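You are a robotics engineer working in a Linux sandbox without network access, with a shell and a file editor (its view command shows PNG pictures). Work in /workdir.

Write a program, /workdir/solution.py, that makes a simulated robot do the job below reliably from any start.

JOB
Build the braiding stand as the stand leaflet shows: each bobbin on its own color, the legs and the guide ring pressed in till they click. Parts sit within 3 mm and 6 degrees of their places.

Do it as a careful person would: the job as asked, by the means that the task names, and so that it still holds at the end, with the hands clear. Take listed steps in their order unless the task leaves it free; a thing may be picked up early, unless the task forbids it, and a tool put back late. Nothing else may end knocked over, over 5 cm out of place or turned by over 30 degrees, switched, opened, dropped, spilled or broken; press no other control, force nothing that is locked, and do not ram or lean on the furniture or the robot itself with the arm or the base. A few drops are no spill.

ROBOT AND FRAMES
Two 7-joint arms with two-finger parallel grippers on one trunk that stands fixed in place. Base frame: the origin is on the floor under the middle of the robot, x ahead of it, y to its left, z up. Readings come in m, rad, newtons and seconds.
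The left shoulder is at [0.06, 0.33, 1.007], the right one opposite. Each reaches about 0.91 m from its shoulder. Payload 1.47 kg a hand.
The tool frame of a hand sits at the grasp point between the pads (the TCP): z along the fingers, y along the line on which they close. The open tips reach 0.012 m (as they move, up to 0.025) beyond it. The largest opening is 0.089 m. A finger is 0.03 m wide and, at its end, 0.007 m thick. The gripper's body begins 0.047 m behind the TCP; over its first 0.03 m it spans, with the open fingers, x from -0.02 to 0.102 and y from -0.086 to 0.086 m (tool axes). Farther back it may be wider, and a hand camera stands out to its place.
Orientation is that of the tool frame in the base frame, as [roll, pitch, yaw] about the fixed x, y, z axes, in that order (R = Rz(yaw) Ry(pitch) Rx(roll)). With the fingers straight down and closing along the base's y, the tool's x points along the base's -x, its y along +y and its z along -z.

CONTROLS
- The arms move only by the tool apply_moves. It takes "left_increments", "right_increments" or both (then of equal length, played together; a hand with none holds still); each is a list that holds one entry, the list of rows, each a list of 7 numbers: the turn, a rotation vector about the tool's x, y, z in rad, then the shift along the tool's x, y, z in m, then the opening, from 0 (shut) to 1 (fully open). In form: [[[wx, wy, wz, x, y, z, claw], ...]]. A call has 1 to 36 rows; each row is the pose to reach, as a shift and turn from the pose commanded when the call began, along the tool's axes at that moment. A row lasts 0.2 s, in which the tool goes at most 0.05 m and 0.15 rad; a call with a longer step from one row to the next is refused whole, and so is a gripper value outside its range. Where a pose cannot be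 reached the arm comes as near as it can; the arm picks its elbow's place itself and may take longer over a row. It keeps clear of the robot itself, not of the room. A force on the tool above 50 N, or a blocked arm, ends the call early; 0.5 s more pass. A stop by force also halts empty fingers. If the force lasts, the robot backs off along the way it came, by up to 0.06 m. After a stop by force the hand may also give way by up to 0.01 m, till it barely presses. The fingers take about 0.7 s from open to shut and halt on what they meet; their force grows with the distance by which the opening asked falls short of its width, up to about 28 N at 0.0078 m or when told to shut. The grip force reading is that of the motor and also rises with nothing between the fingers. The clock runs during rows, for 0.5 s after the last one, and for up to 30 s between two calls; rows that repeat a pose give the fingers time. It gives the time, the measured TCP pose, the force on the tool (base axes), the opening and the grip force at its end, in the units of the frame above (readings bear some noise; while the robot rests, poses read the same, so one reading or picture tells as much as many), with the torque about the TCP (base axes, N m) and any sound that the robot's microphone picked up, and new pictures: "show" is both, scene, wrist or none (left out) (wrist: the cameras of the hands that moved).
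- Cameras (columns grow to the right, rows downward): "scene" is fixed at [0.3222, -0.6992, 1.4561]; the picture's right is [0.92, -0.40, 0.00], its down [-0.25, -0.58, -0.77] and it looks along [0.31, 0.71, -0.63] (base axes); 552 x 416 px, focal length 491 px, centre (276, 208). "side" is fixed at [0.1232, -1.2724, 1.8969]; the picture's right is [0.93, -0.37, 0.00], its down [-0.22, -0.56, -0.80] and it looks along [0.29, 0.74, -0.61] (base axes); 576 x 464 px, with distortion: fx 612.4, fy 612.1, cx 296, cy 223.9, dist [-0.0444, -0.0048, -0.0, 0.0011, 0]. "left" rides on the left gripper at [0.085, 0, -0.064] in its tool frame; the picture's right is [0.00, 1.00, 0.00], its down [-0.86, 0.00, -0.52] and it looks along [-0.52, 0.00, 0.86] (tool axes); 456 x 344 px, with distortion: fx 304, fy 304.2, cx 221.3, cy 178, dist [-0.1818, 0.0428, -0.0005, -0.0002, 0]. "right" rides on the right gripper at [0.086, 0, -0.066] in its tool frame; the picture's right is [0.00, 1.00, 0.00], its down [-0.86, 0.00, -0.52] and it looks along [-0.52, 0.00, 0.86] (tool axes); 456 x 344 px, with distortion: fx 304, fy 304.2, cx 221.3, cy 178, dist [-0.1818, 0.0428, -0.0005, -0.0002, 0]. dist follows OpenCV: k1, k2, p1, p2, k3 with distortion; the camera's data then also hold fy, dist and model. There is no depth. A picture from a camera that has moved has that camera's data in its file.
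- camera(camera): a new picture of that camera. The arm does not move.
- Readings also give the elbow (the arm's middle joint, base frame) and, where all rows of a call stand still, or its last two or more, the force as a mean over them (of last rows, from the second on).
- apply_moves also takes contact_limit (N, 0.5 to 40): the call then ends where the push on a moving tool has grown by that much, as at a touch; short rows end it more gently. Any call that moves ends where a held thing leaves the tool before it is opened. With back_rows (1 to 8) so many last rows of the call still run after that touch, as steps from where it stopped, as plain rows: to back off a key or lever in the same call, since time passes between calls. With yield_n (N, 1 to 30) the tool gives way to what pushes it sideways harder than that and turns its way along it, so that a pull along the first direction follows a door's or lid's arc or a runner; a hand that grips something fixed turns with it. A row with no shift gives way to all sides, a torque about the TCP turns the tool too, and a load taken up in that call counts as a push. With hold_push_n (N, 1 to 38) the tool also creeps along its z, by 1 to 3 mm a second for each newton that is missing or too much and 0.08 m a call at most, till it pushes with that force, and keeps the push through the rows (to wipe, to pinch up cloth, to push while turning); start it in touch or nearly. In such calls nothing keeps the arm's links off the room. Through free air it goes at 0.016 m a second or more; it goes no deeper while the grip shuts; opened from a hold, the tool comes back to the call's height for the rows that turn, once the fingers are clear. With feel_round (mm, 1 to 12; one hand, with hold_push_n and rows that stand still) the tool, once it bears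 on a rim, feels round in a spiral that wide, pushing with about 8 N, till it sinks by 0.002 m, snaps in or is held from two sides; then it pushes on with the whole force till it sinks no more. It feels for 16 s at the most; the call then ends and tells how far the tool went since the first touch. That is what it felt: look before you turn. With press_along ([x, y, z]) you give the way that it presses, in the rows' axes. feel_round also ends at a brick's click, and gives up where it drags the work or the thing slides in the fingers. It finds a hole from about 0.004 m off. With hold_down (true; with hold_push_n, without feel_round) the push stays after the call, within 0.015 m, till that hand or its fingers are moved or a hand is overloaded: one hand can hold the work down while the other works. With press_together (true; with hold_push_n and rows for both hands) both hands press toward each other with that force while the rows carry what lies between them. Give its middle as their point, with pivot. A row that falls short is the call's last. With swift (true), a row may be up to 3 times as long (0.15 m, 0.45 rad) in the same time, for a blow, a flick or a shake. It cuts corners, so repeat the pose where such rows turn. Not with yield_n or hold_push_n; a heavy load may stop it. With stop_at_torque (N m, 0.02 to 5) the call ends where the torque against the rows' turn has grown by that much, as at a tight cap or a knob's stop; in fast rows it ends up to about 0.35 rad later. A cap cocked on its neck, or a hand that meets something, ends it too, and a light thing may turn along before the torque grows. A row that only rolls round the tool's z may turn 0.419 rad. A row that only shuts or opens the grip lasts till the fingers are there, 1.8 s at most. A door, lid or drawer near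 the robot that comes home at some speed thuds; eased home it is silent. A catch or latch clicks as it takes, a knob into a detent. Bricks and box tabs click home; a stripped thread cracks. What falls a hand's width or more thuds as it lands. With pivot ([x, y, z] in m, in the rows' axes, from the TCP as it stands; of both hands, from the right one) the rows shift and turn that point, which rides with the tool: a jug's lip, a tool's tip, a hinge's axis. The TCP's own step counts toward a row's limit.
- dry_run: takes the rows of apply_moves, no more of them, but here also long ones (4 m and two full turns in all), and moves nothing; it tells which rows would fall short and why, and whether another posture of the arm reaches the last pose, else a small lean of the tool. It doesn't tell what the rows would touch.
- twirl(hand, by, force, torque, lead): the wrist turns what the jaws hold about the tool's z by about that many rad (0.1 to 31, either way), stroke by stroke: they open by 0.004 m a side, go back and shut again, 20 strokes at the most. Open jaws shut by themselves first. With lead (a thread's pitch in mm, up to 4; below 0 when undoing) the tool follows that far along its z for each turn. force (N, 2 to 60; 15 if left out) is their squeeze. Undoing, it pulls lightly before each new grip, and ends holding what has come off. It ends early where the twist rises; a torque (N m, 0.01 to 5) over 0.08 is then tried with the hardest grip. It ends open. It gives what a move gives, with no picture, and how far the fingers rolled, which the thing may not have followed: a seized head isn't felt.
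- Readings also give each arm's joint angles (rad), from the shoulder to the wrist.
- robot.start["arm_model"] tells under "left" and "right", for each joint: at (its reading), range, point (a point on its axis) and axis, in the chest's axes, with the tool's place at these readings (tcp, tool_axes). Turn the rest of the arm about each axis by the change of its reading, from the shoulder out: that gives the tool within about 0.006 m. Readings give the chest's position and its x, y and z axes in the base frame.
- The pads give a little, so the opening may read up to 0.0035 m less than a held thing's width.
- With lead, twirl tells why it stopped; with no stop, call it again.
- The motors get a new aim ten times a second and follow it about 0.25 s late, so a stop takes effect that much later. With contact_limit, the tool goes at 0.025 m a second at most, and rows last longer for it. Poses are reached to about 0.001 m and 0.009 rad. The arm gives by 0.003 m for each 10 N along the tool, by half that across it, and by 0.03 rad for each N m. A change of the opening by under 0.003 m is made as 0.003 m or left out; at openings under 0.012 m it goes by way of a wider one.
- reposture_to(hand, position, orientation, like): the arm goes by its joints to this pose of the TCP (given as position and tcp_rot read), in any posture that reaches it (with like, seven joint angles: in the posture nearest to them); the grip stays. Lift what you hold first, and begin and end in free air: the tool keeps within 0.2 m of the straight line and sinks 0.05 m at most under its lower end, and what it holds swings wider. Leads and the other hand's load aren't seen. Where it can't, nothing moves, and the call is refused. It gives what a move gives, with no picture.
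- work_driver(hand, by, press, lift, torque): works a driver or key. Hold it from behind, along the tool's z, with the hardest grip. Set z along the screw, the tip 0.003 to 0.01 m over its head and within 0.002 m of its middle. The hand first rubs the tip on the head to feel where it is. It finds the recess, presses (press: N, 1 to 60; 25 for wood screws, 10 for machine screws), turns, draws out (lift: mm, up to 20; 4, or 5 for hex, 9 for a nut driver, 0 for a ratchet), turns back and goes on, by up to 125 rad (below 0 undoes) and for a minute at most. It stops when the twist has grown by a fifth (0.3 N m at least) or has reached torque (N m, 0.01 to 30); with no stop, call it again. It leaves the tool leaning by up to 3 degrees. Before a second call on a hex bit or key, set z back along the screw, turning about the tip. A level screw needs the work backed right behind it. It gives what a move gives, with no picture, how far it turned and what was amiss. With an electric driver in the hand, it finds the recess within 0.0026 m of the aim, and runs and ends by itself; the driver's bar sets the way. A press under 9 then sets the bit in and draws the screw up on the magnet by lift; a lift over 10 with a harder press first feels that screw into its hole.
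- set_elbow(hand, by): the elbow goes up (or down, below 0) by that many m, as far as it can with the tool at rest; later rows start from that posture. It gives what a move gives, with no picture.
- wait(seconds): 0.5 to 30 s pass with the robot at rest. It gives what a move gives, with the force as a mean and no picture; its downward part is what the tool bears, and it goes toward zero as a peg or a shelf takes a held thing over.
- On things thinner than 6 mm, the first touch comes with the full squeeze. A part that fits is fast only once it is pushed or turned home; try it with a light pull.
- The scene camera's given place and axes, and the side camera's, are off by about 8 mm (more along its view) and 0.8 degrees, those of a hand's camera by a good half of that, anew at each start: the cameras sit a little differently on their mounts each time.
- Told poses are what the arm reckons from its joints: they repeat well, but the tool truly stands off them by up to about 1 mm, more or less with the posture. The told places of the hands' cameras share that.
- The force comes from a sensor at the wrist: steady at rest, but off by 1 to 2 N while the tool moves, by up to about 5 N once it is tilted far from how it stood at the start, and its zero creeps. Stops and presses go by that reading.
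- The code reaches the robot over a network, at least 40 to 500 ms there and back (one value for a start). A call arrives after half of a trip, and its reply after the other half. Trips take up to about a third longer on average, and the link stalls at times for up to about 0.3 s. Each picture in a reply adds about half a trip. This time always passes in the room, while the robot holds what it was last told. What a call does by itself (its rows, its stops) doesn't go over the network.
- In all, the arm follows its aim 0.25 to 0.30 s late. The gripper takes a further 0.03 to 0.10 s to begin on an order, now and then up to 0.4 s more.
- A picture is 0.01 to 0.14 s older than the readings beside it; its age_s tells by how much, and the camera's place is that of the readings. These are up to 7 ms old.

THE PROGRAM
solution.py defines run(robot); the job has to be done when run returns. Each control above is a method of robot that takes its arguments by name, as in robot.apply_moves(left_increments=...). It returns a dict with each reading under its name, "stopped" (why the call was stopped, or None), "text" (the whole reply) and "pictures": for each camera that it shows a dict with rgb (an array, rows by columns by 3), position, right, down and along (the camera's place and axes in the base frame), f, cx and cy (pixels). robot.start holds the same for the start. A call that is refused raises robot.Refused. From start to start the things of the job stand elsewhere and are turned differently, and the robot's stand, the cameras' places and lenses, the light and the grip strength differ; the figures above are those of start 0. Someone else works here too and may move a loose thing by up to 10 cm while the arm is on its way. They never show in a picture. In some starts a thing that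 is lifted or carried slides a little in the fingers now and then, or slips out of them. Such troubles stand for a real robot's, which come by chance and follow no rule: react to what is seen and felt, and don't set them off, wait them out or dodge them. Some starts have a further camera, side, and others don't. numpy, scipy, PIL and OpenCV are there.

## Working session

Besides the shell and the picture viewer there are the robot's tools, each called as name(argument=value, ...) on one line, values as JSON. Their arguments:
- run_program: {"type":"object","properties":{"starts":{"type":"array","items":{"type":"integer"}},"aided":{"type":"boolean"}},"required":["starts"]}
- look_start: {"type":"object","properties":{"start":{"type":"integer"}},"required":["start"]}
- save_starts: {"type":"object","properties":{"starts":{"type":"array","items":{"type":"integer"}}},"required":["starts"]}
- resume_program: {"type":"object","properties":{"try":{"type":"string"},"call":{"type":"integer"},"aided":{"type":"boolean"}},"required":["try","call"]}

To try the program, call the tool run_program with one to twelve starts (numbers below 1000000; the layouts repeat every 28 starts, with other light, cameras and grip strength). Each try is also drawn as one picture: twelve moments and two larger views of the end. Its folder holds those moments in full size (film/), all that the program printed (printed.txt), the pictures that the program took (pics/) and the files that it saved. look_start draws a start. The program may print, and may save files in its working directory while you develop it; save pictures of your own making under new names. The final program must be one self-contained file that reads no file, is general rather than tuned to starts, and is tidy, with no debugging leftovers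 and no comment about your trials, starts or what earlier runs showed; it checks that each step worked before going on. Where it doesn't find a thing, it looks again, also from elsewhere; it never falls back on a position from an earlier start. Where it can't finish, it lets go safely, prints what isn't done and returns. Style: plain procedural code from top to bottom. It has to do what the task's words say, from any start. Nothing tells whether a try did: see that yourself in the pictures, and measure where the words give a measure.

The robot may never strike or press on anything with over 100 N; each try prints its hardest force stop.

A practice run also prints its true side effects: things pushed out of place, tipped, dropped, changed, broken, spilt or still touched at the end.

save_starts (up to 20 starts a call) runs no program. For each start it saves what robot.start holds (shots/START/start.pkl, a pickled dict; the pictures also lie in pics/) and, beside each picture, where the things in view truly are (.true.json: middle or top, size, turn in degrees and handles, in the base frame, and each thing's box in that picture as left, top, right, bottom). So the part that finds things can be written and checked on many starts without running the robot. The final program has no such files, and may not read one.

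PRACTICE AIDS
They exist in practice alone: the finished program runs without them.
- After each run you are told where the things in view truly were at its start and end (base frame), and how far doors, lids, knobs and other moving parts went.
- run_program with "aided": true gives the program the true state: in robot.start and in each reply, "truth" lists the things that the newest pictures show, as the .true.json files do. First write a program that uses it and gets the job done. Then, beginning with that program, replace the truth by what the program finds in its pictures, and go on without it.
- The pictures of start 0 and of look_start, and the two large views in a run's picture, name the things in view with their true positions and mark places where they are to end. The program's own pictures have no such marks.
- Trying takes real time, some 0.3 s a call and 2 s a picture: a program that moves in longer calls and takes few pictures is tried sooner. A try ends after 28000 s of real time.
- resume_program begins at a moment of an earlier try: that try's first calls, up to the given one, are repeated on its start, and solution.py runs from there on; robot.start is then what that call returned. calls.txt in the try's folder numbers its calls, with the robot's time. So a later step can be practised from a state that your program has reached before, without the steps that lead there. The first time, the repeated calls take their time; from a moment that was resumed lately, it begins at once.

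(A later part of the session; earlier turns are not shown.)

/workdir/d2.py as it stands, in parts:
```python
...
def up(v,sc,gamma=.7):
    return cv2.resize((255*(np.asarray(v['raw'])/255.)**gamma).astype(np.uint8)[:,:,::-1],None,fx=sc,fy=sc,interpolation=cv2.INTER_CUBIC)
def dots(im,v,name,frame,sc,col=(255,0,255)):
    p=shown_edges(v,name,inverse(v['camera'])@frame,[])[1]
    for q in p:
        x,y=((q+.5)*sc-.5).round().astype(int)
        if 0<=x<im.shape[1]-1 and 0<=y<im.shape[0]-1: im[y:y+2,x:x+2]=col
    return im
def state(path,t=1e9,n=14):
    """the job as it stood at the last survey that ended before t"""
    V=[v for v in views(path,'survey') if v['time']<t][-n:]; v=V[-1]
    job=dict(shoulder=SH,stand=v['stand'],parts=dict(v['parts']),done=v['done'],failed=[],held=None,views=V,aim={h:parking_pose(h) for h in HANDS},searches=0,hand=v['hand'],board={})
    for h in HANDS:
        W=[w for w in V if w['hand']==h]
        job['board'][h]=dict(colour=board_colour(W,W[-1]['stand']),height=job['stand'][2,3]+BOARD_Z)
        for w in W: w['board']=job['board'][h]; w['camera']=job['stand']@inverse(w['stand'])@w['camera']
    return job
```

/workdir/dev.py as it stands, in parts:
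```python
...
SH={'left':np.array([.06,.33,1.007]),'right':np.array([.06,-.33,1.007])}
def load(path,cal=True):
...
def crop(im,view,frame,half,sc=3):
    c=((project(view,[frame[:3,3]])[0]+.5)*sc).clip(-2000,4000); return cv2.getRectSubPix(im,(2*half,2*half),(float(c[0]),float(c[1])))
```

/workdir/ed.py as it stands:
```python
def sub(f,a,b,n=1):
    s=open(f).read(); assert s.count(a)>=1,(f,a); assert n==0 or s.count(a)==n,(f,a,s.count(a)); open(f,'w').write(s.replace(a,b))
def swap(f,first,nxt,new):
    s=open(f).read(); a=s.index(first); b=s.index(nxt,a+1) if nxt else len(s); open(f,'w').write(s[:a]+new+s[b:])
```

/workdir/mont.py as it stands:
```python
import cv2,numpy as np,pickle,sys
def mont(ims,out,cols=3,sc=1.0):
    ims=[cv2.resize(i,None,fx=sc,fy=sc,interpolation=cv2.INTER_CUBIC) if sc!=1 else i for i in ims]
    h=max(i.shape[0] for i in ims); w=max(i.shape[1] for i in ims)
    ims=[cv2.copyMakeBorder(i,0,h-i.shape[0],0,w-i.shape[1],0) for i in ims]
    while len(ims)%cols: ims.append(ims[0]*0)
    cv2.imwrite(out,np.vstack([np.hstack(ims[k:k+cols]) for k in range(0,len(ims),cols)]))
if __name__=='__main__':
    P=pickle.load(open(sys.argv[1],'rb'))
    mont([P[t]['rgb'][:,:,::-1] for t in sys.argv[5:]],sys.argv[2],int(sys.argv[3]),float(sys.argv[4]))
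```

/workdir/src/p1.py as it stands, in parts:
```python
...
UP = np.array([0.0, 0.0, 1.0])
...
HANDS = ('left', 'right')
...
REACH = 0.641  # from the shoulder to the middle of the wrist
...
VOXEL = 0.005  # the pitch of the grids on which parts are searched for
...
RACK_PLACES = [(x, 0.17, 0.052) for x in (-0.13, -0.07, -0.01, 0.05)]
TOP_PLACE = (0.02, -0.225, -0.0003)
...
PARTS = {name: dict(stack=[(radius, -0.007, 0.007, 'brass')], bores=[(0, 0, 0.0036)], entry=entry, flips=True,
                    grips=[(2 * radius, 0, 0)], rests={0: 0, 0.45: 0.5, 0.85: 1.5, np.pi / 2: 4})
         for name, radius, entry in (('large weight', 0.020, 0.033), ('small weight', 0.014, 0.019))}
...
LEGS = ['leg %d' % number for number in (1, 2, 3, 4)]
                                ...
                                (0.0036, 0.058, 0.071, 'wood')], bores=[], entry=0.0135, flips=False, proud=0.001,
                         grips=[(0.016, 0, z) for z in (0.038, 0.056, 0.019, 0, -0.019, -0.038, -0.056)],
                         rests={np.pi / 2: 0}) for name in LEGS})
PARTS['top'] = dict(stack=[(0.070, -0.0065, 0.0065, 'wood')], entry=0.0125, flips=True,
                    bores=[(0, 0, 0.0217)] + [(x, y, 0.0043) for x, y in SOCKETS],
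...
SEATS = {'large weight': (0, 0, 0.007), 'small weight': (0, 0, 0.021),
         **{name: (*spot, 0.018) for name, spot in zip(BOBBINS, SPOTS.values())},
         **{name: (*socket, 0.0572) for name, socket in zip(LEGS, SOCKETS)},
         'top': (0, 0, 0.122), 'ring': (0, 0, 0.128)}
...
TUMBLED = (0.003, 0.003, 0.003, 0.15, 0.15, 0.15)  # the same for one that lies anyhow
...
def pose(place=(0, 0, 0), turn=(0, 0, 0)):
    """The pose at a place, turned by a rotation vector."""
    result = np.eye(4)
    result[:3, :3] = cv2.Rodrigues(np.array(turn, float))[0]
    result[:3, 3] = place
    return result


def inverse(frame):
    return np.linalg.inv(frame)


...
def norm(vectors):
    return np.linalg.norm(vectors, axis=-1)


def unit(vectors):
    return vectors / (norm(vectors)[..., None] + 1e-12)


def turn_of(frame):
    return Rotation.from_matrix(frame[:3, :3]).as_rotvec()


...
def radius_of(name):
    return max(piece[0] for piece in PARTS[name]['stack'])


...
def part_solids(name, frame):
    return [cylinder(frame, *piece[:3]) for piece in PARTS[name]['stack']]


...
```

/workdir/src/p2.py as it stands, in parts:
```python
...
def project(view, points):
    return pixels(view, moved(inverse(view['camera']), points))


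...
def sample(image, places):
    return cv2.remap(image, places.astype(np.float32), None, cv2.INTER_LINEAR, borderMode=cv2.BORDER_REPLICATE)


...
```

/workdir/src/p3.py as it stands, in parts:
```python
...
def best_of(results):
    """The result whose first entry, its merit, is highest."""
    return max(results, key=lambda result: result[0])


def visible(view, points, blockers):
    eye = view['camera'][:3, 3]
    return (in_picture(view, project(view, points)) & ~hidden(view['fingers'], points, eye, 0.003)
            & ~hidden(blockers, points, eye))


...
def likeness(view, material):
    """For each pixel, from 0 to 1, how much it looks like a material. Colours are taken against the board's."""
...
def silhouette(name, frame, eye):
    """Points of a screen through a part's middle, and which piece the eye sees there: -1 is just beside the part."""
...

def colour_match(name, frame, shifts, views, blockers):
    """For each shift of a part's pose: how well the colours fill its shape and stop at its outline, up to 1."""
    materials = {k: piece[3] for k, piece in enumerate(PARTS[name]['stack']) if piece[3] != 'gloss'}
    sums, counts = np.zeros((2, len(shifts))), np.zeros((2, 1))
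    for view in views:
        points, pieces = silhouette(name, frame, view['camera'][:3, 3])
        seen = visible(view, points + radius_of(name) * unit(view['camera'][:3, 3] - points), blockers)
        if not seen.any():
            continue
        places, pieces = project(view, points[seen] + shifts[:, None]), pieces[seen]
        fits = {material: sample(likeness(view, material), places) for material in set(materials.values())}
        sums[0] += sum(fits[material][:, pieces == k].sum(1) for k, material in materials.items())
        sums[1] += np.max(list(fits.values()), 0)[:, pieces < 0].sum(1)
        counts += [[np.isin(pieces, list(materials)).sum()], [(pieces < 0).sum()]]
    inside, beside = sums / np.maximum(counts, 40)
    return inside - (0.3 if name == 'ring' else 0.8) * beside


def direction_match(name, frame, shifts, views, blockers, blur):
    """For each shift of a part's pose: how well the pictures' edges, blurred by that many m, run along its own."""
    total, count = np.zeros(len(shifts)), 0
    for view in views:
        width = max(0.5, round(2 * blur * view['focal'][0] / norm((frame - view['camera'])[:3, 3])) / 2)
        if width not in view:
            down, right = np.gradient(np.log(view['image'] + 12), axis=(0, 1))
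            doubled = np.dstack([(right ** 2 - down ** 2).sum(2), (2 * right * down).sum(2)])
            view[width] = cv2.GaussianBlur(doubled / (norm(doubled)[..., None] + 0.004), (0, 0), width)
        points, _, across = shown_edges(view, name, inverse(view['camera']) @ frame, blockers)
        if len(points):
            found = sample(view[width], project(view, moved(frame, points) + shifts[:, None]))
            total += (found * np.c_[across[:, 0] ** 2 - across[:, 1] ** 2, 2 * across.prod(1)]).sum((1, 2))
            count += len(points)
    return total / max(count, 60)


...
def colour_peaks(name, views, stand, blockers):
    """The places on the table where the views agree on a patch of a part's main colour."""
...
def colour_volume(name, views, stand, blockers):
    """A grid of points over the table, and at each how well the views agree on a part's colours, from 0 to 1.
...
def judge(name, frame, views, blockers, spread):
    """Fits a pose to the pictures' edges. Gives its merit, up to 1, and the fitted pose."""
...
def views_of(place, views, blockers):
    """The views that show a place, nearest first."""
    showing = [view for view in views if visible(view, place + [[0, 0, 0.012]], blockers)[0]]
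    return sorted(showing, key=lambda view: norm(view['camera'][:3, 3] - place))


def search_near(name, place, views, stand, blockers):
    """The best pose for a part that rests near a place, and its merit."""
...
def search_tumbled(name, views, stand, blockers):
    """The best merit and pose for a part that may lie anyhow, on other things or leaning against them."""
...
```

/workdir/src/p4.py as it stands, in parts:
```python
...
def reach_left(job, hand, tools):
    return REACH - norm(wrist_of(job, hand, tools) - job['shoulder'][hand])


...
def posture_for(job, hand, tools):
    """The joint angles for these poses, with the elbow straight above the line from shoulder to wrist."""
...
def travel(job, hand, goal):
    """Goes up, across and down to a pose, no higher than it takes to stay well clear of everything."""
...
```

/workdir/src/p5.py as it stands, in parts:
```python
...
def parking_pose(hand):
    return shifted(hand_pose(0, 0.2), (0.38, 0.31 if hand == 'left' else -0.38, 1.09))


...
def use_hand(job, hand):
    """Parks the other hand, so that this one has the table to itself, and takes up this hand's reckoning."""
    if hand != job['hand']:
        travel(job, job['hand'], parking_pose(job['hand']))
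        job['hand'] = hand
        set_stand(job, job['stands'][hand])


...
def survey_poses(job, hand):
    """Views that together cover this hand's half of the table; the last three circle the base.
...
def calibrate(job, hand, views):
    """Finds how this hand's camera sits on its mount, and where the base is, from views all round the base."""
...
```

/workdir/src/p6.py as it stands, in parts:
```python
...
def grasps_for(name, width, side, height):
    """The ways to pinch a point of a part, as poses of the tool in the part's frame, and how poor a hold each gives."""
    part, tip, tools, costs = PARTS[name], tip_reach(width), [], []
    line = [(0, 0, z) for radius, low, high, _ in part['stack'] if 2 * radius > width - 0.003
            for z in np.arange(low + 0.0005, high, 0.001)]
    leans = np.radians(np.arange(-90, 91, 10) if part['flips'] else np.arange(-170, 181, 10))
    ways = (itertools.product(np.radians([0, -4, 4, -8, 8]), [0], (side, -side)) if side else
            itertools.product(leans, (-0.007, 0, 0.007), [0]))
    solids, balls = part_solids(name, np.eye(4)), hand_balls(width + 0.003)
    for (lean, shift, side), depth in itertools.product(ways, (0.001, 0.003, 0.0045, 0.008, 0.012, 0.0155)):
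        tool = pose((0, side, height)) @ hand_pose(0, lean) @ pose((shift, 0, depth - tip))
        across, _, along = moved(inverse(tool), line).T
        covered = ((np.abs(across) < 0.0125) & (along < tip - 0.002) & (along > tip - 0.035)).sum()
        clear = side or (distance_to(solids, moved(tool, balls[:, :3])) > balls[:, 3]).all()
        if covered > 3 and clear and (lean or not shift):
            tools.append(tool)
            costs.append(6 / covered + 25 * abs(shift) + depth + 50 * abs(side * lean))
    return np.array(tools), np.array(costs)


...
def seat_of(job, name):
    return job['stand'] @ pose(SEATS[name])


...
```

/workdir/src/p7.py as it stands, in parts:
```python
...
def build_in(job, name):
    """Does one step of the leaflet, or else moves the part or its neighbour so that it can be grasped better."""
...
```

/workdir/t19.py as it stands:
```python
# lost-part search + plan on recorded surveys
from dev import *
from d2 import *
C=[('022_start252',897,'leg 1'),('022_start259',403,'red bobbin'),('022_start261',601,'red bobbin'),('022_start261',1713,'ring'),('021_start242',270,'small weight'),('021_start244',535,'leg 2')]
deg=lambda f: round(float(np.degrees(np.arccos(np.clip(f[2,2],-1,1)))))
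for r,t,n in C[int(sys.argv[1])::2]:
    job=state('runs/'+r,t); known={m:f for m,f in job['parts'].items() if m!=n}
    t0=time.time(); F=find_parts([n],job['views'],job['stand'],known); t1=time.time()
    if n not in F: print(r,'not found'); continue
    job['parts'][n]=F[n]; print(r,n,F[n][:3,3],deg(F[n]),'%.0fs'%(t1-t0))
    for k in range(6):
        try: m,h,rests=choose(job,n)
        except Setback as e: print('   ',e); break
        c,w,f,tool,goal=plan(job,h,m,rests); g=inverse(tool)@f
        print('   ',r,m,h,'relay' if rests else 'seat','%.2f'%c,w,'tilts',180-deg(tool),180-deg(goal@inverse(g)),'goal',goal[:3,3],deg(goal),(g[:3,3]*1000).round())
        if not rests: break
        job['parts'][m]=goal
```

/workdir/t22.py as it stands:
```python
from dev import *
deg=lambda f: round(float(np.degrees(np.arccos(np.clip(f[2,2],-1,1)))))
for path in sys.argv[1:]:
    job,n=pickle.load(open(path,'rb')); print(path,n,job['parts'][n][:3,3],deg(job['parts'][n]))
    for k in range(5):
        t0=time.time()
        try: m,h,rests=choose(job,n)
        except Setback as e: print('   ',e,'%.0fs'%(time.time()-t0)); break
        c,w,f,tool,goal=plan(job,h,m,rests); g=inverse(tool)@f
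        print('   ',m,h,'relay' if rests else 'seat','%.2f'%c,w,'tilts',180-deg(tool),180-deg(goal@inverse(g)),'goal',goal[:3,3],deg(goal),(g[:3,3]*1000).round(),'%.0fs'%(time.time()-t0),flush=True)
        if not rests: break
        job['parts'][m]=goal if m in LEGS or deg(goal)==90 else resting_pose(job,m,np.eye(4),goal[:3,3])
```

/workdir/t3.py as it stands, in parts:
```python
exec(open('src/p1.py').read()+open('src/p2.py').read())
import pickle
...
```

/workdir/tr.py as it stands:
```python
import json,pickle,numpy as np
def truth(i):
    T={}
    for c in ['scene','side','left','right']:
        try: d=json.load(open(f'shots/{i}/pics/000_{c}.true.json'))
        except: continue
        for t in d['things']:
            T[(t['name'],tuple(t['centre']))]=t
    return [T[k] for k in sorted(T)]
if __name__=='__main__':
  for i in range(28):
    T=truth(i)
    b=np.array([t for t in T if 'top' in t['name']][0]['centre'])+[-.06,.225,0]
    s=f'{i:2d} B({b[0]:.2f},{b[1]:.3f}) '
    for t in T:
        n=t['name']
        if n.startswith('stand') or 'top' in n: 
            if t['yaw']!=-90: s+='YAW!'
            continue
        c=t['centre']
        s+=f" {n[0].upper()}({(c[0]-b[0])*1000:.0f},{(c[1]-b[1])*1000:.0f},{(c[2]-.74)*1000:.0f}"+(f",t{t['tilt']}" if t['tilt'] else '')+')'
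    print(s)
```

```bash
cd /workdir && cat > t12.py <<'EOF'
from dev import *
from d2 import *
ims=[]
for r,t,c in [('022_start252',897,(0.699,0.04,0.789)),('022_start261',1713,(0.688,-0.037,0.908))]:
    job=state('runs/'+r,t)
    V=sorted(job['views'],key=lambda v:norm(v['camera'][:3,3]-c))[:4]
    ims.append(np.hstack([crop(up(v,2),v,pose(c),150,2) for v in V]))
cv2.imwrite('v/a.png',np.vstack(ims))
EOF
python t12.py
```

```text
(no output)
```

View /workdir/v/a.png

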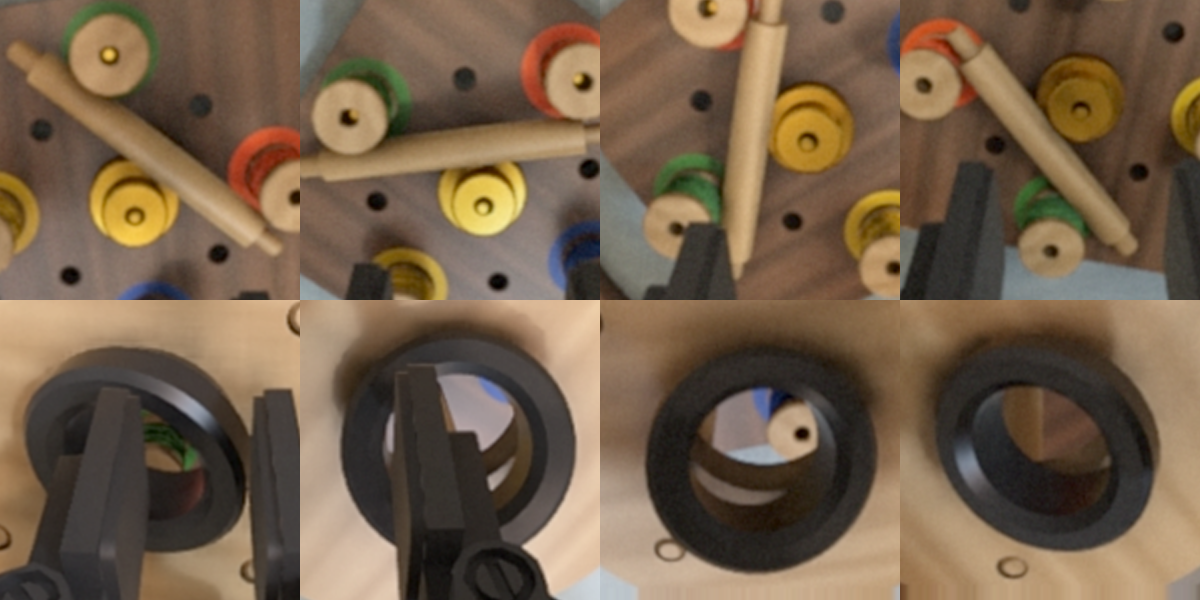

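```bash
cd /workdir && cat > e1.py <<'EOF'
from ed import *
sub('src/p1.py',"""                         grips=[(0.016, 0, z) for z in (0.038, 0.056, 0.019, 0, -0.019, -0.038, -0.056)],
""","""                         grips=[(0.016, 0, z) for z in (0.038, 0.056, 0.019, 0, -0.019, -0.038, -0.056)]
                         + [(0.0072, 0, 0.069), (0.0092, 0, -0.069)],
""")
EOF
python e1.py; python t22.py cases/022_start252* ; cat > t12.py <<'EOF'
from dev import *
from d2 import *
job=state('runs/022_start261',1713); known={m:f for m,f in job['parts'].items() if m!='ring'}
bl=[s for n,f in known.items() for s in part_solids(n,f)]; V=job['views']; c=np.array([0.688,-0.037,0.908])
print(job['stand'][:3,3],known['top'][:3,3],job['done'])
grid,vol=colour_volume('ring',V,job['stand'],bl)
near=norm(grid-c)<0.04; print(vol[near].max(),(vol[near]>.2).sum(),vol.max(),(vol>.2).sum())
dense=gaussian_filter(vol,0.5*0.027/VOXEL); print(dense[near].max(),np.sort(dense.ravel())[[-1,-6000]])
import dev
J=dev.judge_again
def ja(*a):
    r=J(*a); print('%.2f'%r[0],r[1][:3,3],r[1][:3,2]); return r
dev.judge_again=ja
S=dev.shape_match
def sm(name,frames,cells,volume):
    s=S(name,frames,cells,volume); P=grid[tuple(cells.T)]; n=norm(P-c)<.02; print('scores',s.max(),n.sum(),s[:,n].max() if n.any() else None); return s
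dev.shape_match=sm
print(search_tumbled('ring',V,job['stand'],bl)[0])
EOF
python t12.py
```

```text
cases/022_start252_897.pkl leg 1 [0.699 0.04  0.789] 81
    leg 1 left relay 6.19 0.0092 tilts 1 10 goal [0.535 0.291 0.756] 90 [75.  0. 10.] 30s
    leg 1 left seat 2.90 0.016 tilts 30 60 goal [ 0.725 -0.02   0.828] 0 [-26.   0.  41.] 1s
[ 0.692 -0.035  0.772] [ 0.692 -0.035  0.894] ['large weight', 'small weight', 'green bobbin', 'yellow bobbin', 'blue bobbin', 'leg 1', 'leg 2', 'leg 3', 'leg 4', 'top']
0.7357611 286 0.7357611 1858
0.14438336 [0.183 0.036]
scores 10.98942331884293 265 10.98942331884293
0.42 [ 0.692 -0.038  0.916] [-0.158 -0.019 -0.987]
0.37 [0.913 0.12  0.791] [0.858 0.351 0.376]
0.33 [0.904 0.122 0.802] [-0.888 -0.317 -0.333]
0.41 [0.434 0.217 0.775] [ 0.551 -0.834 -0.02 ]
0.29 [0.888 0.133 0.814] [0.96  0.273 0.061]
0.33 [ 0.69  -0.036  0.902] [-0.292 -0.369  0.882]
0.41936559558873904
```

```bash
cd /workdir && cat > t12.py <<'EOF'
from dev import *
from d2 import *
job=state('runs/022_start261',1713); known={m:f for m,f in job['parts'].items() if m!='ring'}
bl=[s for n,f in known.items() for s in part_solids(n,f)]; V=job['views']; c=np.array([0.688,-0.037,0.908])
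print([t for t in V[-1]['truth'] if 'ring' in t['name']])
W=views_of(c,V,bl); print(len(W),[round(norm(v['camera'][:3,3]-c),2) for v in W])
R=[]
for tilt in (.3,.5):
  for h in np.arange(8)*np.pi/4:
    f=pose(c,h*UP)@pose(turn=(0,tilt,0)); m,f=judge('ring',f,W,bl,TUMBLED); m,f=judge('ring',f,W,bl,TUMBLED); R.append((m,f))
R.sort(key=lambda r:-r[0])
for m,f in R[:4]: print('%.2f'%m,f[:3,3],f[:3,2],direction_match('ring',f,np.zeros((1,3)),W,bl,0),colour_match('ring',f,np.zeros((1,3)),W,bl))
cv2.imwrite('v/a.png',np.hstack([crop(dots(up(v,2),v,'ring',R[0][1],2),v,pose(c),140,2) for v in W[:5]]))
EOF
python t12.py
```

```text
[{'name': 'guide ring', 'centre': [0.688, -0.037, 0.908], 'size': [0.054, 0.054, 0.021], 'yaw': -119.0, 'tilt': 21, 'foot_top_z': [0.887, 0.929]}]
5 [np.float64(0.15), np.float64(0.15), np.float64(0.16), np.float64(0.23), np.float64(0.24)]
0.44 [ 0.69  -0.039  0.907] [0.234 0.261 0.937] [0.666] [0.196]
0.44 [ 0.69  -0.039  0.907] [0.235 0.26  0.937] [0.666] [0.193]
0.44 [ 0.69  -0.039  0.907] [0.234 0.26  0.937] [0.664] [0.193]
0.36 [ 0.689 -0.038  0.908] [-0.029  0.333  0.942] [0.458] [0.356]
```

View /workdir/v/a.png

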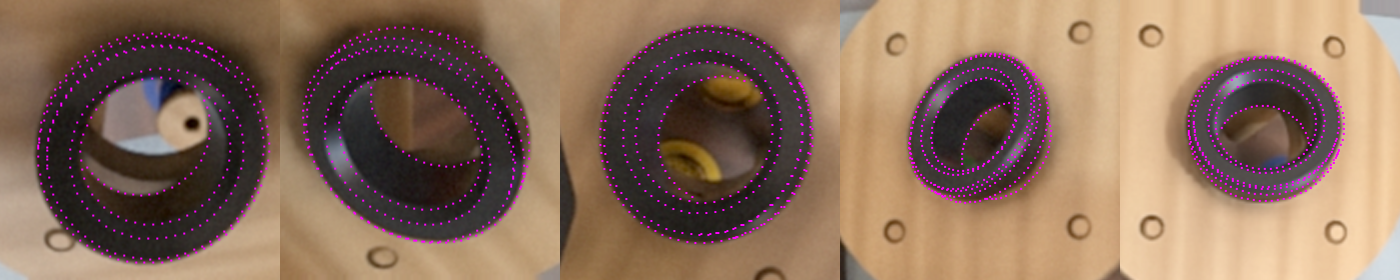

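```bash
cd /workdir && cat >> t12.py <<'EOF'
f=R[0][1]
for v in W:
    P,k=silhouette('ring',f,v['camera'][:3,3]); s=sample(likeness(v,'black'),project(v,P)[None])[0]
    print([((k==j).sum(),round(float(s[k==j].mean()),2) if (k==j).any() else 0) for j in (-1,0,1,2)])
cv2.imwrite('v/a.png',np.hstack([crop(cv2.resize((255*likeness(v,'black')).astype(np.uint8),None,fx=2,fy=2),v,pose(c),140,2) for v in W[:5]]))
EOF
python t12.py | tail -5 | sed 's/np.int64//g'
```

```text
[((139), 0.0), ((0), 0), ((30), 0.21), ((122), 0.76)]
[((138), 0.0), ((3), 0.0), ((41), 0.21), ((104), 0.74)]
[((136), 0.0), ((0), 0), ((40), 0.24), ((124), 0.76)]
[((134), 0.0), ((13), 0.0), ((41), 0.16), ((91), 0.72)]
[((134), 0.0), ((0), 0), ((38), 0.25), ((109), 0.81)]
```

View /workdir/v/a.png

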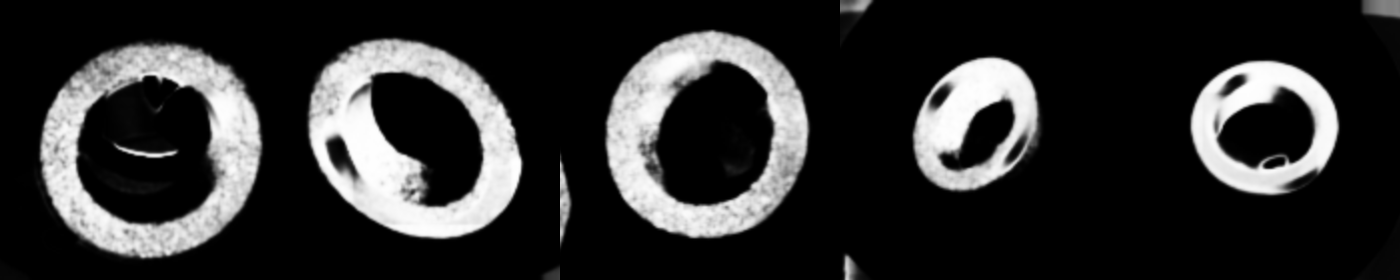

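```bash
cd /workdir && cat > e1.py <<'EOF'
from ed import *
swap('src/p3.py','def colour_match(','def direction_match(','''def colour_match(name, frame, shifts, views, blockers):
    """For each shift of a part's pose: how well the colours fill its shape and stop at its outline, up to 1.

    A glossy face may mirror the light, so it counts only where it looks black.
    """
    materials = [piece[3] for piece in PARTS[name]['stack']]
    sums, counts = np.zeros((len(materials) + 1, len(shifts))), np.zeros((len(materials) + 1, 1))
    for view in views:
        points, pieces = silhouette(name, frame, view['camera'][:3, 3])
        seen = visible(view, points + radius_of(name) * unit(view['camera'][:3, 3] - points), blockers)
        if not seen.any():
            continue
        places, pieces = project(view, points[seen] + shifts[:, None]), pieces[seen]
        fits = [sample(likeness(view, material.replace('gloss', 'black')), places) for material in materials]
        for k, fit_of_piece in [*enumerate(fits), (-1, np.max(fits, 0))]:
            sums[k] += fit_of_piece[:, pieces == k].sum(1)
            counts[k] += (pieces == k).sum()
    inside = np.max([sums[:end].sum(0) / max(counts[:end].sum(), 40) for end in (-1, -1 - ('gloss' in materials))], 0)
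    return inside - (0.3 if name == 'ring' else 0.8) * sums[-1] / max(counts[-1, 0], 40)


''')
EOF
cp src/p3.py p3_old.py; python e1.py; cat > t23.py <<'EOF'
# ring search on recorded first surveys and on the later ones where it is loose
from dev import *
from d2 import *
import dev
def one(path,t):
    job=state(path,t); V=job['views']
    T=[x for v in V for x in (v['truth'] or []) if 'ring' in x['name']]
    known={m:f for m,f in job['parts'].items() if m!='ring'}
    bl=[s for n,f in known.items() for s in part_solids(n,f)]
    R=[search_near('ring',p,V,job['stand'],bl) for p in colour_peaks('ring',V,job['stand'],bl)]
    out=['%.2f%s'%(m,'*' if T and norm(f[:3,3]-T[-1]['centre'])<.006 else '')+('(%.0f/%s)'%(np.degrees(np.arccos(np.clip(f[2,2],-1,1))),T[-1]['tilt']) if T and norm(f[:3,3]-T[-1]['centre'])<.006 else '') for m,f in R if f is not None]
    print(path[5:],t,' '.join(out),flush=True)
P=sorted(glob.glob('runs/02[012]_*'))
for path in P[int(sys.argv[1])::2]:
    if not os.path.exists(path+'/data.pkl'): continue
    V=[v for v in pickle.load(open(path+'/data.pkl','rb'))['views'] if v['tag']=='survey']
    one(path,V[13]['time']+.01)
EOF
(python t23.py 0 > o1.txt & python t23.py 1 > o2.txt; wait); cat o1.txt o2.txt; python t19.py 1 2>&1 | grep -A3 ring
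```

```text
020_start227 81.01 0.64*(13/12) 0.21 0.23 0.26 0.19
020_start236 70.11 0.64*(0/0) 0.29
020_start239 64.01 0.60 0.25 0.24
020_start245 63.61 0.58 0.21 0.24 0.32 0.26
021_start241 70.81 0.44 0.21 0.26 0.19 0.17
021_start243 68.91000000000001 0.58 0.25 0.19
021_start247 70.61 0.59*(9/0) 0.27 0.21 0.21 0.22
021_start249 77.41000000000001 0.56 0.24 0.19 0.24 0.19
021_start251 69.71000000000001 0.68 0.25 0.27 0.27 0.26
022_start253 63.809999999999995 0.58 0.27 0.27 0.33 0.26
022_start257 67.61 0.59*(0/0) 0.27 0.25
022_start261 64.51 0.52 0.18 0.27
020_start235 72.91000000000001 0.59*(0/14) 0.23 0.20 0.15 0.25
020_start237 76.21000000000001 0.71*(0/0) 0.27 0.25 0.25 0.14
020_start240 77.71000000000001 0.69*(0/0) 0.27 0.33 0.16 0.28
020_start246 71.51 0.59*(0/0) 0.27 0.17 0.26 0.26
021_start242 81.91000000000001 0.66*(0/0) 0.23 0.25 0.22 0.25
021_start244 71.81 0.67*(0/0) 0.23 0.22 0.18 0.21
021_start248 77.41000000000001 0.61 0.25 0.28 0.21 0.19
021_start250 63.11 0.56*(16/15) 0.27 0.20 0.19 0.22
022_start252 69.21000000000001 0.62 0.24 0.21 0.21
022_start256 64.61 0.68*(17/16) 0.28 0.17 0.18
022_start259 76.71000000000001 0.62 0.23 0.22 0.23 0.19
022_start261 ring [ 0.69  -0.039  0.907] 20 39s
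    022_start261 ring right seat 3.06 0.054 tilts 10 30 goal [ 0.692 -0.035  0.9  ] 0 [-10.   0.  23.]
021_start244 leg 2 [ 0.671 -0.071  0.79 ] 84 17s
    021_start244 leg 2 right relay 5.31 0.0072 tilts 9 11 goal [ 0.535 -0.061  0.775] 90 [75.  0. 34.]
    021_start244 leg 2 left seat 1.77 0.016 tilts 50 40 goal [ 0.726 -0.05   0.828] 0 [-24.   0.  46.]
```

```bash
cd /workdir && cat > e1.py <<'EOF'
from ed import *
sub('src/p6.py',"""            costs.append(6 / covered + 25 * abs(shift) + depth + 50 * abs(side * lean))""",
"""            costs.append(6 / covered + 25 * abs(shift) + depth + 50 * abs(side * lean) + 1.5 * (width < 0.01))""")
EOF
python e1.py; cat > t12.py <<'EOF'
from dev import *
from d2 import *
ims=[]
for path,t in (('runs/021_start241',70.81),('runs/022_start261',64.51)):
    job=state(path,t); V=job['views']; D=pickle.load(open(path+'/data.pkl','rb'))
    print([x for x in D['truth'] if 'ring' in x['name']],[x for v in V for x in (v['truth'] or []) if 'ring' in x['name']][-1:])
    known={m:f for m,f in job['parts'].items() if m!='ring'}
    bl=[s for n,f in known.items() for s in part_solids(n,f)]
    m,f=best_of([search_near('ring',p,V,job['stand'],bl) for p in colour_peaks('ring',V,job['stand'],bl)])
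    W=views_of(f[:3,3],V,bl)
    print(m,f[:3,3],f[:3,2],direction_match('ring',f,np.zeros((1,3)),W,bl,0),colour_match('ring',f,np.zeros((1,3)),W,bl))
    ims.append(np.hstack([crop(dots(up(v,3),v,'ring',f,3),v,f,130,3) for v in (W*5)[:5]]))
cv2.imwrite('v/a.png',np.vstack(ims))
EOF
python t12.py
```

```text
[{'name': 'guide ring', 'centre': [0.478, -0.284, 0.757], 'size': [0.054, 0.054, 0.021], 'yaw': 30.0, 'tilt': 20, 'foot_top_z': [0.735, 0.779]}] [{'name': 'guide ring', 'centre': [0.478, -0.284, 0.757], 'size': [0.054, 0.054, 0.021], 'yaw': 30.0, 'tilt': 20, 'foot_top_z': [0.735, 0.779]}]
0.4359071690615301 [ 0.485 -0.28   0.775] [0. 0. 1.] [0.392] [0.626]
[{'name': 'guide ring', 'centre': [0.523, -0.236, 0.758], 'size': [0.054, 0.054, 0.021], 'yaw': -70.0, 'tilt': 0, 'foot_top_z': [0.748, 0.769]}] [{'name': 'guide ring', 'centre': [0.523, -0.236, 0.758], 'size': [0.054, 0.054, 0.021], 'yaw': -70.0, 'tilt': 0, 'foot_top_z': [0.748, 0.769]}]
0.5225691164630271 [ 0.527 -0.241  0.77 ] [-0.001  0.     1.   ] [0.518] [0.656]
```

View /workdir/v/a.png

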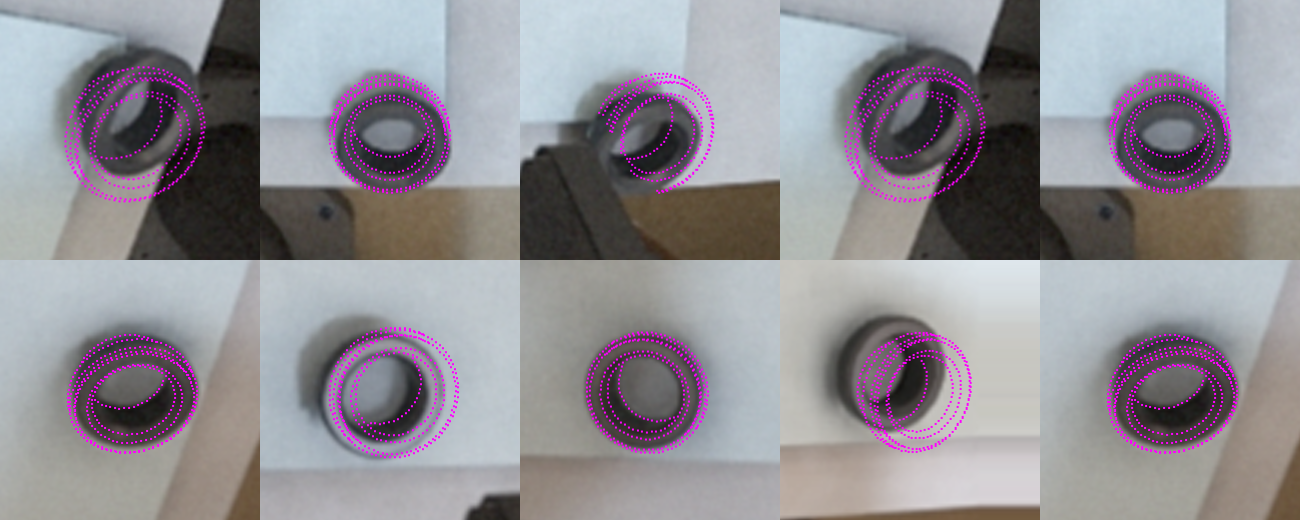

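```bash
cd /workdir && cat > e1.py <<'EOF'
from ed import *
sub('d2.py',"""    for h in HANDS:
        W=[w for w in V if w['hand']==h]
""","""    if np.allclose(v['mount'],np.eye(4)):
        job['mount']={}; S={h:calibrate(job,h,[w for w in V if w['hand']==h]) for h in HANDS}
        for w in V: w['stand']=S[w['hand']]
        job['stand']=S[v['hand']]; job['parts']={n:job['stand']@pose(p) for n,p in zip(LEGS+['top'],RACK_PLACES+[TOP_PLACE])}
    for h in HANDS:
        W=[w for w in V if w['hand']==h]
""")
EOF
python e1.py; (python t23.py 0 > o1.txt & python t23.py 1 > o2.txt; wait); cat o1.txt o2.txt | cut -d' ' -f1,3-
```

```text
020_start227 0.72*(13/12) 0.21 0.23 0.21 0.16
020_start236 0.74*(0/0) 0.30
020_start239 0.74*(0/0) 0.24 0.23 0.24
020_start245 0.74*(0/0) 0.23 0.25 0.30 0.27
021_start241 0.68*(20/20) 0.20 0.31 0.26 0.16
021_start243 0.76*(0/0) 0.25 0.22
021_start247 0.74*(0/0) 0.27 0.26 0.20 0.22
021_start249 0.73*(0/0) 0.24 0.20 0.18
021_start251 0.69*(0/0) 0.25 0.28 0.30 0.20
022_start253 0.73*(0/0) 0.27 0.29 0.29 0.15
022_start257 0.70*(0/0) 0.26 0.24
022_start261 0.74*(0/0) 0.27
020_start235 0.74*(15/14) 0.23 0.23 0.18
020_start237 0.75*(0/0) 0.27 0.25 0.25 0.25
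020_start240 0.75*(0/0) 0.26 0.32 0.21 0.29
020_start246 0.72*(0/0) 0.27 0.21 0.26 0.29
021_start242 0.76*(0/0) 0.24 0.26 0.23 0.27
021_start244 0.73*(0/0) 0.27 0.20 0.22 0.23
021_start248 0.75*(0/0) 0.29 0.24 0.20 0.16
021_start250 0.63*(14/15) 0.26 0.19 0.25 0.21
022_start252 0.74*(0/0) 0.21 0.22 0.21 0.20
022_start256 0.73*(17/16) 0.32
022_start259 0.67*(14/16) 0.26 0.22 0.17 0.24
```

```bash
cd /workdir && ls layouts | wc -l && cat > t10.py <<'EOF'
# planner + travel on a mock robot
from dev import *
import dev,json
deg=lambda f:180-np.degrees(np.arccos(np.clip(f[2,2],-1,1)))
PL,PC,RC=dev.plan,dev.pose_costs,dev.route_cost
def mock(L,names=SEATS):
    job={'shoulder':SH,'parts':dict(L['parts']),'stand':L['stand'],'stands':{h:L['stand'] for h in HANDS},'done':[],'held':None,'views':[],'hand':'left','clicked':False,'searches':0,'doubts':[],'failed':[],'trying':[],'way out':None,'claw':{h:.089 for h in HANDS},'aim':{h:parking_pose(h) for h in HANDS},'width':0}
    notes=[]
    def _send(job,hand,poses,loaded=False,**o):
        job['aim'][hand]=poses[-1]; q=posture_for(job,hand,np.array(poses))
        if reach_left(job,hand,np.array(poses)).min()<-.005: notes.append('!!OUT OF REACH')
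        if q[:,5].min()<.2 or np.abs(q[:,6]).max()>2.95 or np.abs(q[:,4]).max()>2.3 or q[:,3].max()>3: notes.append('!!wrist %s'%q[-1,3:].round(2))
    def _rep(job,hand,tool,j): job['aim'][hand]=tool; return True
    dev.send=_send; dev.reposture=_rep; dev.measured=lambda job,h:job['aim'][h]; dev.joints_of=lambda job,h:posture_for(job,h,job['aim'][h])
    dev.opening_of=lambda job,h:job['claw'][h] or job['width']
    dev.look_again=lambda *a:True; dev.look_in_hand=lambda *a:None; dev.in_seat=lambda *a:True; dev.force_on=lambda *a:np.zeros(3); dev.photograph=lambda *a:None
    def _bd(job,*a): job['clicked']=True
    dev.bear_down=_bd
    dev.feel_to=lambda job,h,end,*a:(_send(job,h,[end]),0)[1]
    dev.thread_on=lambda job,h,goal,entry,a:(_send(job,h,[goal@inverse(job['held'][1])]),True)[1]
    def _ts(job):
        for h in sorted(HANDS,key=lambda h:h!=job['hand']):
            use_hand(job,h)
            for t in survey_poses(job,h):
                try: travel(job,h,t)
                except Setback as e: notes.append('!!survey '+str(e))
    dev.take_stock=_ts
    def _plan(job,hand,name,target=None):
        r=PL(job,hand,name,target); job['last']=(hand,name,r); return r
    dev.plan=_plan
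    out=[]
    if L.get('survey',True): _ts(job)
    for name in SEATS:
        if name not in names:
            job['done'].append(name); job['parts'][name]=seat_of(job,name); continue
        for k in range(5):
            if name in job['done']: break
            t0=time.time(); msg=''
            try: build_in(job,name)
            except Setback as e:
                msg='!!!! '+str(e); job['done'].append(name); job['held']=None; job['parts'][name]=seat_of(job,name); job['aim']={h:parking_pose(h) for h in HANDS}
            msg+=' '.join(sorted(set(notes))[:2]); notes.clear()
            h,n,r=job['last']
            if r[1] is None: out.append((name,np.inf,msg)); continue
            c,w,f,tool,goal=r; g=inverse(tool)@f; pl=goal@inverse(g)
            out.append((name,c,'%s %s pick %2.0f place %2.0f g%s %s %.0fs'%(h[0],'seat' if name in job['done'] else 'RELAY %s %.0f'%(n,180-deg(goal)),deg(tool),deg(pl),(g[:3,3]*1000).round(0),msg,time.time()-t0)))
    return out
if __name__=='__main__':
    lim=float(sys.argv[1]); rng=np.random.default_rng(int(sys.argv[2]))
    for k in sys.argv[3:]:
        L=pickle.load(open('layouts/%02d.pkl'%int(k),'rb'))
        if int(sys.argv[2]): SH={h:SH[h]+d for d in [np.r_[rng.uniform(-.008,.008,2),0]] for h in HANDS}
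        for n,c,m in mock(L):
            if c>lim or '!!' in m or 'RELAY' in m: print(k,'%-13s %.2f %s'%(n,c,m),flush=True)
EOF
(timeout 560 python t10.py 4 0 $(seq 0 13) > o1.txt 2>&1 & timeout 560 python t10.py 4 0 $(seq 14 27) > o2.txt 2>&1; wait); cat o1.txt o2.txt
```

```text
12
0 green bobbin  4.18 l seat pick 50 place 50 g[-7.  0. 24.]  1s
3 top           12.71 r RELAY top 0 pick  0 place  0 g[  0. -43.  10.]  2s
3 top           12.71 r RELAY top 0 pick  0 place  0 g[  0. -43.  10.]  2s
3 top           12.71 r RELAY top 0 pick  0 place  0 g[  0. -43.  10.]  2s
3 top           12.71 r RELAY top 0 pick  0 place  0 g[  0. -43.  10.]  2s
3 top           12.71 r RELAY top 0 pick  0 place  0 g[  0. -43.  10.]  2s
6 green bobbin  4.29 l seat pick 43 place 50 g[-7.  0. 24.]  1s
10 blue bobbin   0.71 r seat pick 12 place 10 g[ 0. -0. 20.] !!!! no free way for the right hand 5s
Traceback (most recent call last):
  File "/workdir/t10.py", line 51, in <module>
    L=pickle.load(open('layouts/%02d.pkl'%int(k),'rb'))
                  ~~~~^^^^^^^^^^^^^^^^^^^^^^^^^^^^^^^^
FileNotFoundError: [Errno 2] No such file or directory: 'layouts/14.pkl'
```

```bash
cd /workdir && python tr.py | cut -c1-170; cat > t12.py <<'EOF'
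from dev import *
for k in (3,10):
    L=pickle.load(open('layouts/%02d.pkl'%k,'rb')); print(L['stand'][:3,3],turn_of(L['stand']),{n:(f[:3,3]-L['stand'][:3,3]).round(3).tolist() for n,f in L['parts'].items() if n not in LEGS})
EOF
python t12.py
```

```text
 0 B(0.65,0.015)  G(96,-353,10) L(-94,-88,15) S(-151,-306,15) W(-157,210,26) W(0,308,26) W(155,149,26) W(181,256,18)
 1 B(0.60,0.015)  G(-39,-383,10) L(129,-140,15) S(-128,-264,15) W(-181,157,22,t19) W(-139,212,26) W(115,352,15,t90) W(156,260,26)
 2 B(0.65,-0.085)  G(-163,-275,18) L(-145,-114,15) S(-29,-378,7) W(-154,11,26) W(-15,320,26) W(57,358,15,t90) W(80,264,26)
 3 B(0.70,0.065)  G(-174,-343,14,t12) L(-124,-101,15) S(-48,-273,15) W(-137,316,26) W(-65,239,26) W(-7,360,15,t90) W(23,229,26)
 4 B(0.55,-0.085)  G(-153,-335,15,t16) L(-172,-93,13,t20) S(47,-322,15) W(-164,-11,26) W(-157,130,26) W(-3,226,26) W(109,343,21,t18)
 5 B(0.60,0.065)  G(-73,-212,18) L(-149,-127,15) S(-174,-280,12,t24) W(-131,49,26) W(-103,119,26) W(98,129,26) W(116,314,26)
 6 B(0.55,0.065)  G(-77,-301,18) L(-157,51,15) S(-170,-273,13,t35) W(-148,254,26) W(39,241,26) W(153,239,26) W(198,313,15,t90)
 7 B(0.65,0.015)  G(-177,-237,16,t16) L(-84,-142,15) S(-93,-250,15) W(-182,48,18) W(-108,251,26) W(-4,344,21,t15) W(153,181,26)
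 8 B(0.65,-0.085)  G(-170,-271,17,t23) L(-181,-46,11,t14) S(-50,-258,15) W(-140,359,15,t90) W(18,238,26) W(110,298,26) W(116,218,26)
 9 B(0.65,-0.035)  G(-127,-201,18) L(-179,0,12,t15) S(-49,-339,7) W(-71,214,26) W(-40,343,21,t17) W(22,320,26) W(42,129,26)
10 B(0.65,-0.035)  G(-95,-222,18) L(-157,2,15) S(-171,-224,12,t30) W(-181,198,21,t19) W(-68,225,26) W(-5,314,26) W(206,243,15,t90)
11 B(0.65,0.065)  G(-109,-340,15,t14) L(-155,18,15) S(-28,-267,15) W(-201,183,15,t91) W(-159,152,26) W(2,251,26) W(162,206,26)
12 B(0.65,-0.085)  G(-157,-353,10) L(-175,-173,12,t17) S(-20,-308,15) W(-90,121,26) W(-11,127,26) W(30,278,26) W(108,272,26)
13 B(0.60,0.065)  G(-160,-232,18) L(-145,-24,15) S(-139,-374,7) W(-149,97,26) W(-91,125,26) W(26,249,26) W(75,308,26)
14 B(0.60,-0.085)  G(-54,-268,18) L(-176,133,12,t17) S(123,-293,15) W(-62,223,26) W(-2,343,21,t17) W(11,127,26) W(199,304,15,t90)
15 B(0.65,0.065)  G(-91,-205,18) L(-161,-122,15) S(-172,-205,12,t28) W(-183,245,21,t16) W(-84,274,26) W(58,316,26) W(150,142,26)
16 B(0.60,-0.035)  G(-86,-353,10) L(-145,153,15) S(-35,-241,15) W(-18,211,26) W(-12,270,26) W(143,228,26) W(199,159,15,t90)
17 B(0.65,0.015)  G(-172,-299,17,t20) L(-128,-29,15) S(-88,-206,15) W(-148,244,26) W(-127,47,26) W(68,225,26) W(103,341,21,t19)
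18 B(0.65,0.015)  G(-105,-386,10) L(-146,-16,15) S(-148,-305,15) W(-152,79,26) W(-150,300,26) W(29,343,21,t16) W(61,233,26)
19 B(0.65,0.065)  G(-56,-252,18) L(-66,-169,15) S(-81,-368,7) W(42,262,26) W(80,323,26) W(118,218,26) W(159,148,26)
20 B(0.65,-0.085)  G(26,-395,10) L(-155,-22,15) S(-146,-400,7) W(-134,67,26) W(-29,319,26) W(87,324,26) W(148,271,26)
21 B(0.65,0.015)  G(-59,-384,10) L(-50,-142,15) S(12,-317,15) W(-159,78,26) W(-129,355,15,t90) W(49,316,26) W(134,356,15,t90)
22 B(0.60,0.065)  G(-146,-215,18) L(-115,-128,15) S(7,-395,7) W(-126,242,26) W(-78,340,18) W(-17,367,15,t90) W(188,132,21,t62)
23 B(0.60,0.065)  G(-116,-364,10) L(-169,-74,14,t23) S(18,-333,12,t26) W(-145,316,26) W(-138,71,26) W(21,296,26) W(108,211,26)
24 B(0.60,0.015)  G(-125,-352,10) L(-120,-109,15) S(-9,-292,15) W(-159,239,26) W(-130,52,26) W(-113,340,18) W(144,131,26)
25 B(0.65,0.065)  G(-81,-231,18) L(-181,164,11,t14) S(-1,-340,7) W(-105,321,26) W(-91,225,26) W(13,313,26) W(120,296,26)
26 B(0.60,0.015)  G(-177,-260,15,t15) L(-21,-161,15) S(-84,-340,7) W(-150,358,15,t90) W(-149,181,26) W(-40,322,26) W(148,165,26)
27 B(0.60,0.015)  G(-164,-203,18) L(-132,-27,15) S(-86,-321,15) W(-144,162,26) W(-124,107,26) W(78,273,26) W(124,218,26)
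[0.739 0.065 0.77 ] [ 0.     0.    -0.001] {'top': [0.02, -0.225, -0.001], 'large weight': [-0.164, -0.101, -0.016], 'small weight': [-0.088, -0.273, -0.016], 'green bobbin': [-0.017, 0.229, -0.006], 'yellow bobbin': [-0.177, 0.316, -0.006], 'ring': [-0.214, -0.343, -0.016], 'red bobbin': [-0.047, 0.36, -0.017], 'blue bobbin': [-0.105, 0.239, -0.006]}
[ 0.69  -0.035  0.77 ] [0.    0.    0.001] {'top': [0.02, -0.225, -0.001], 'large weight': [-0.197, 0.002, -0.017], 'red bobbin': [-0.045, 0.314, -0.006], 'yellow bobbin': [-0.108, 0.225, -0.006], 'ring': [-0.135, -0.222, -0.013], 'small weight': [-0.211, -0.224, -0.018], 'green bobbin': [0.166, 0.244, -0.017], 'blue bobbin': [-0.222, 0.198, -0.009]}
```

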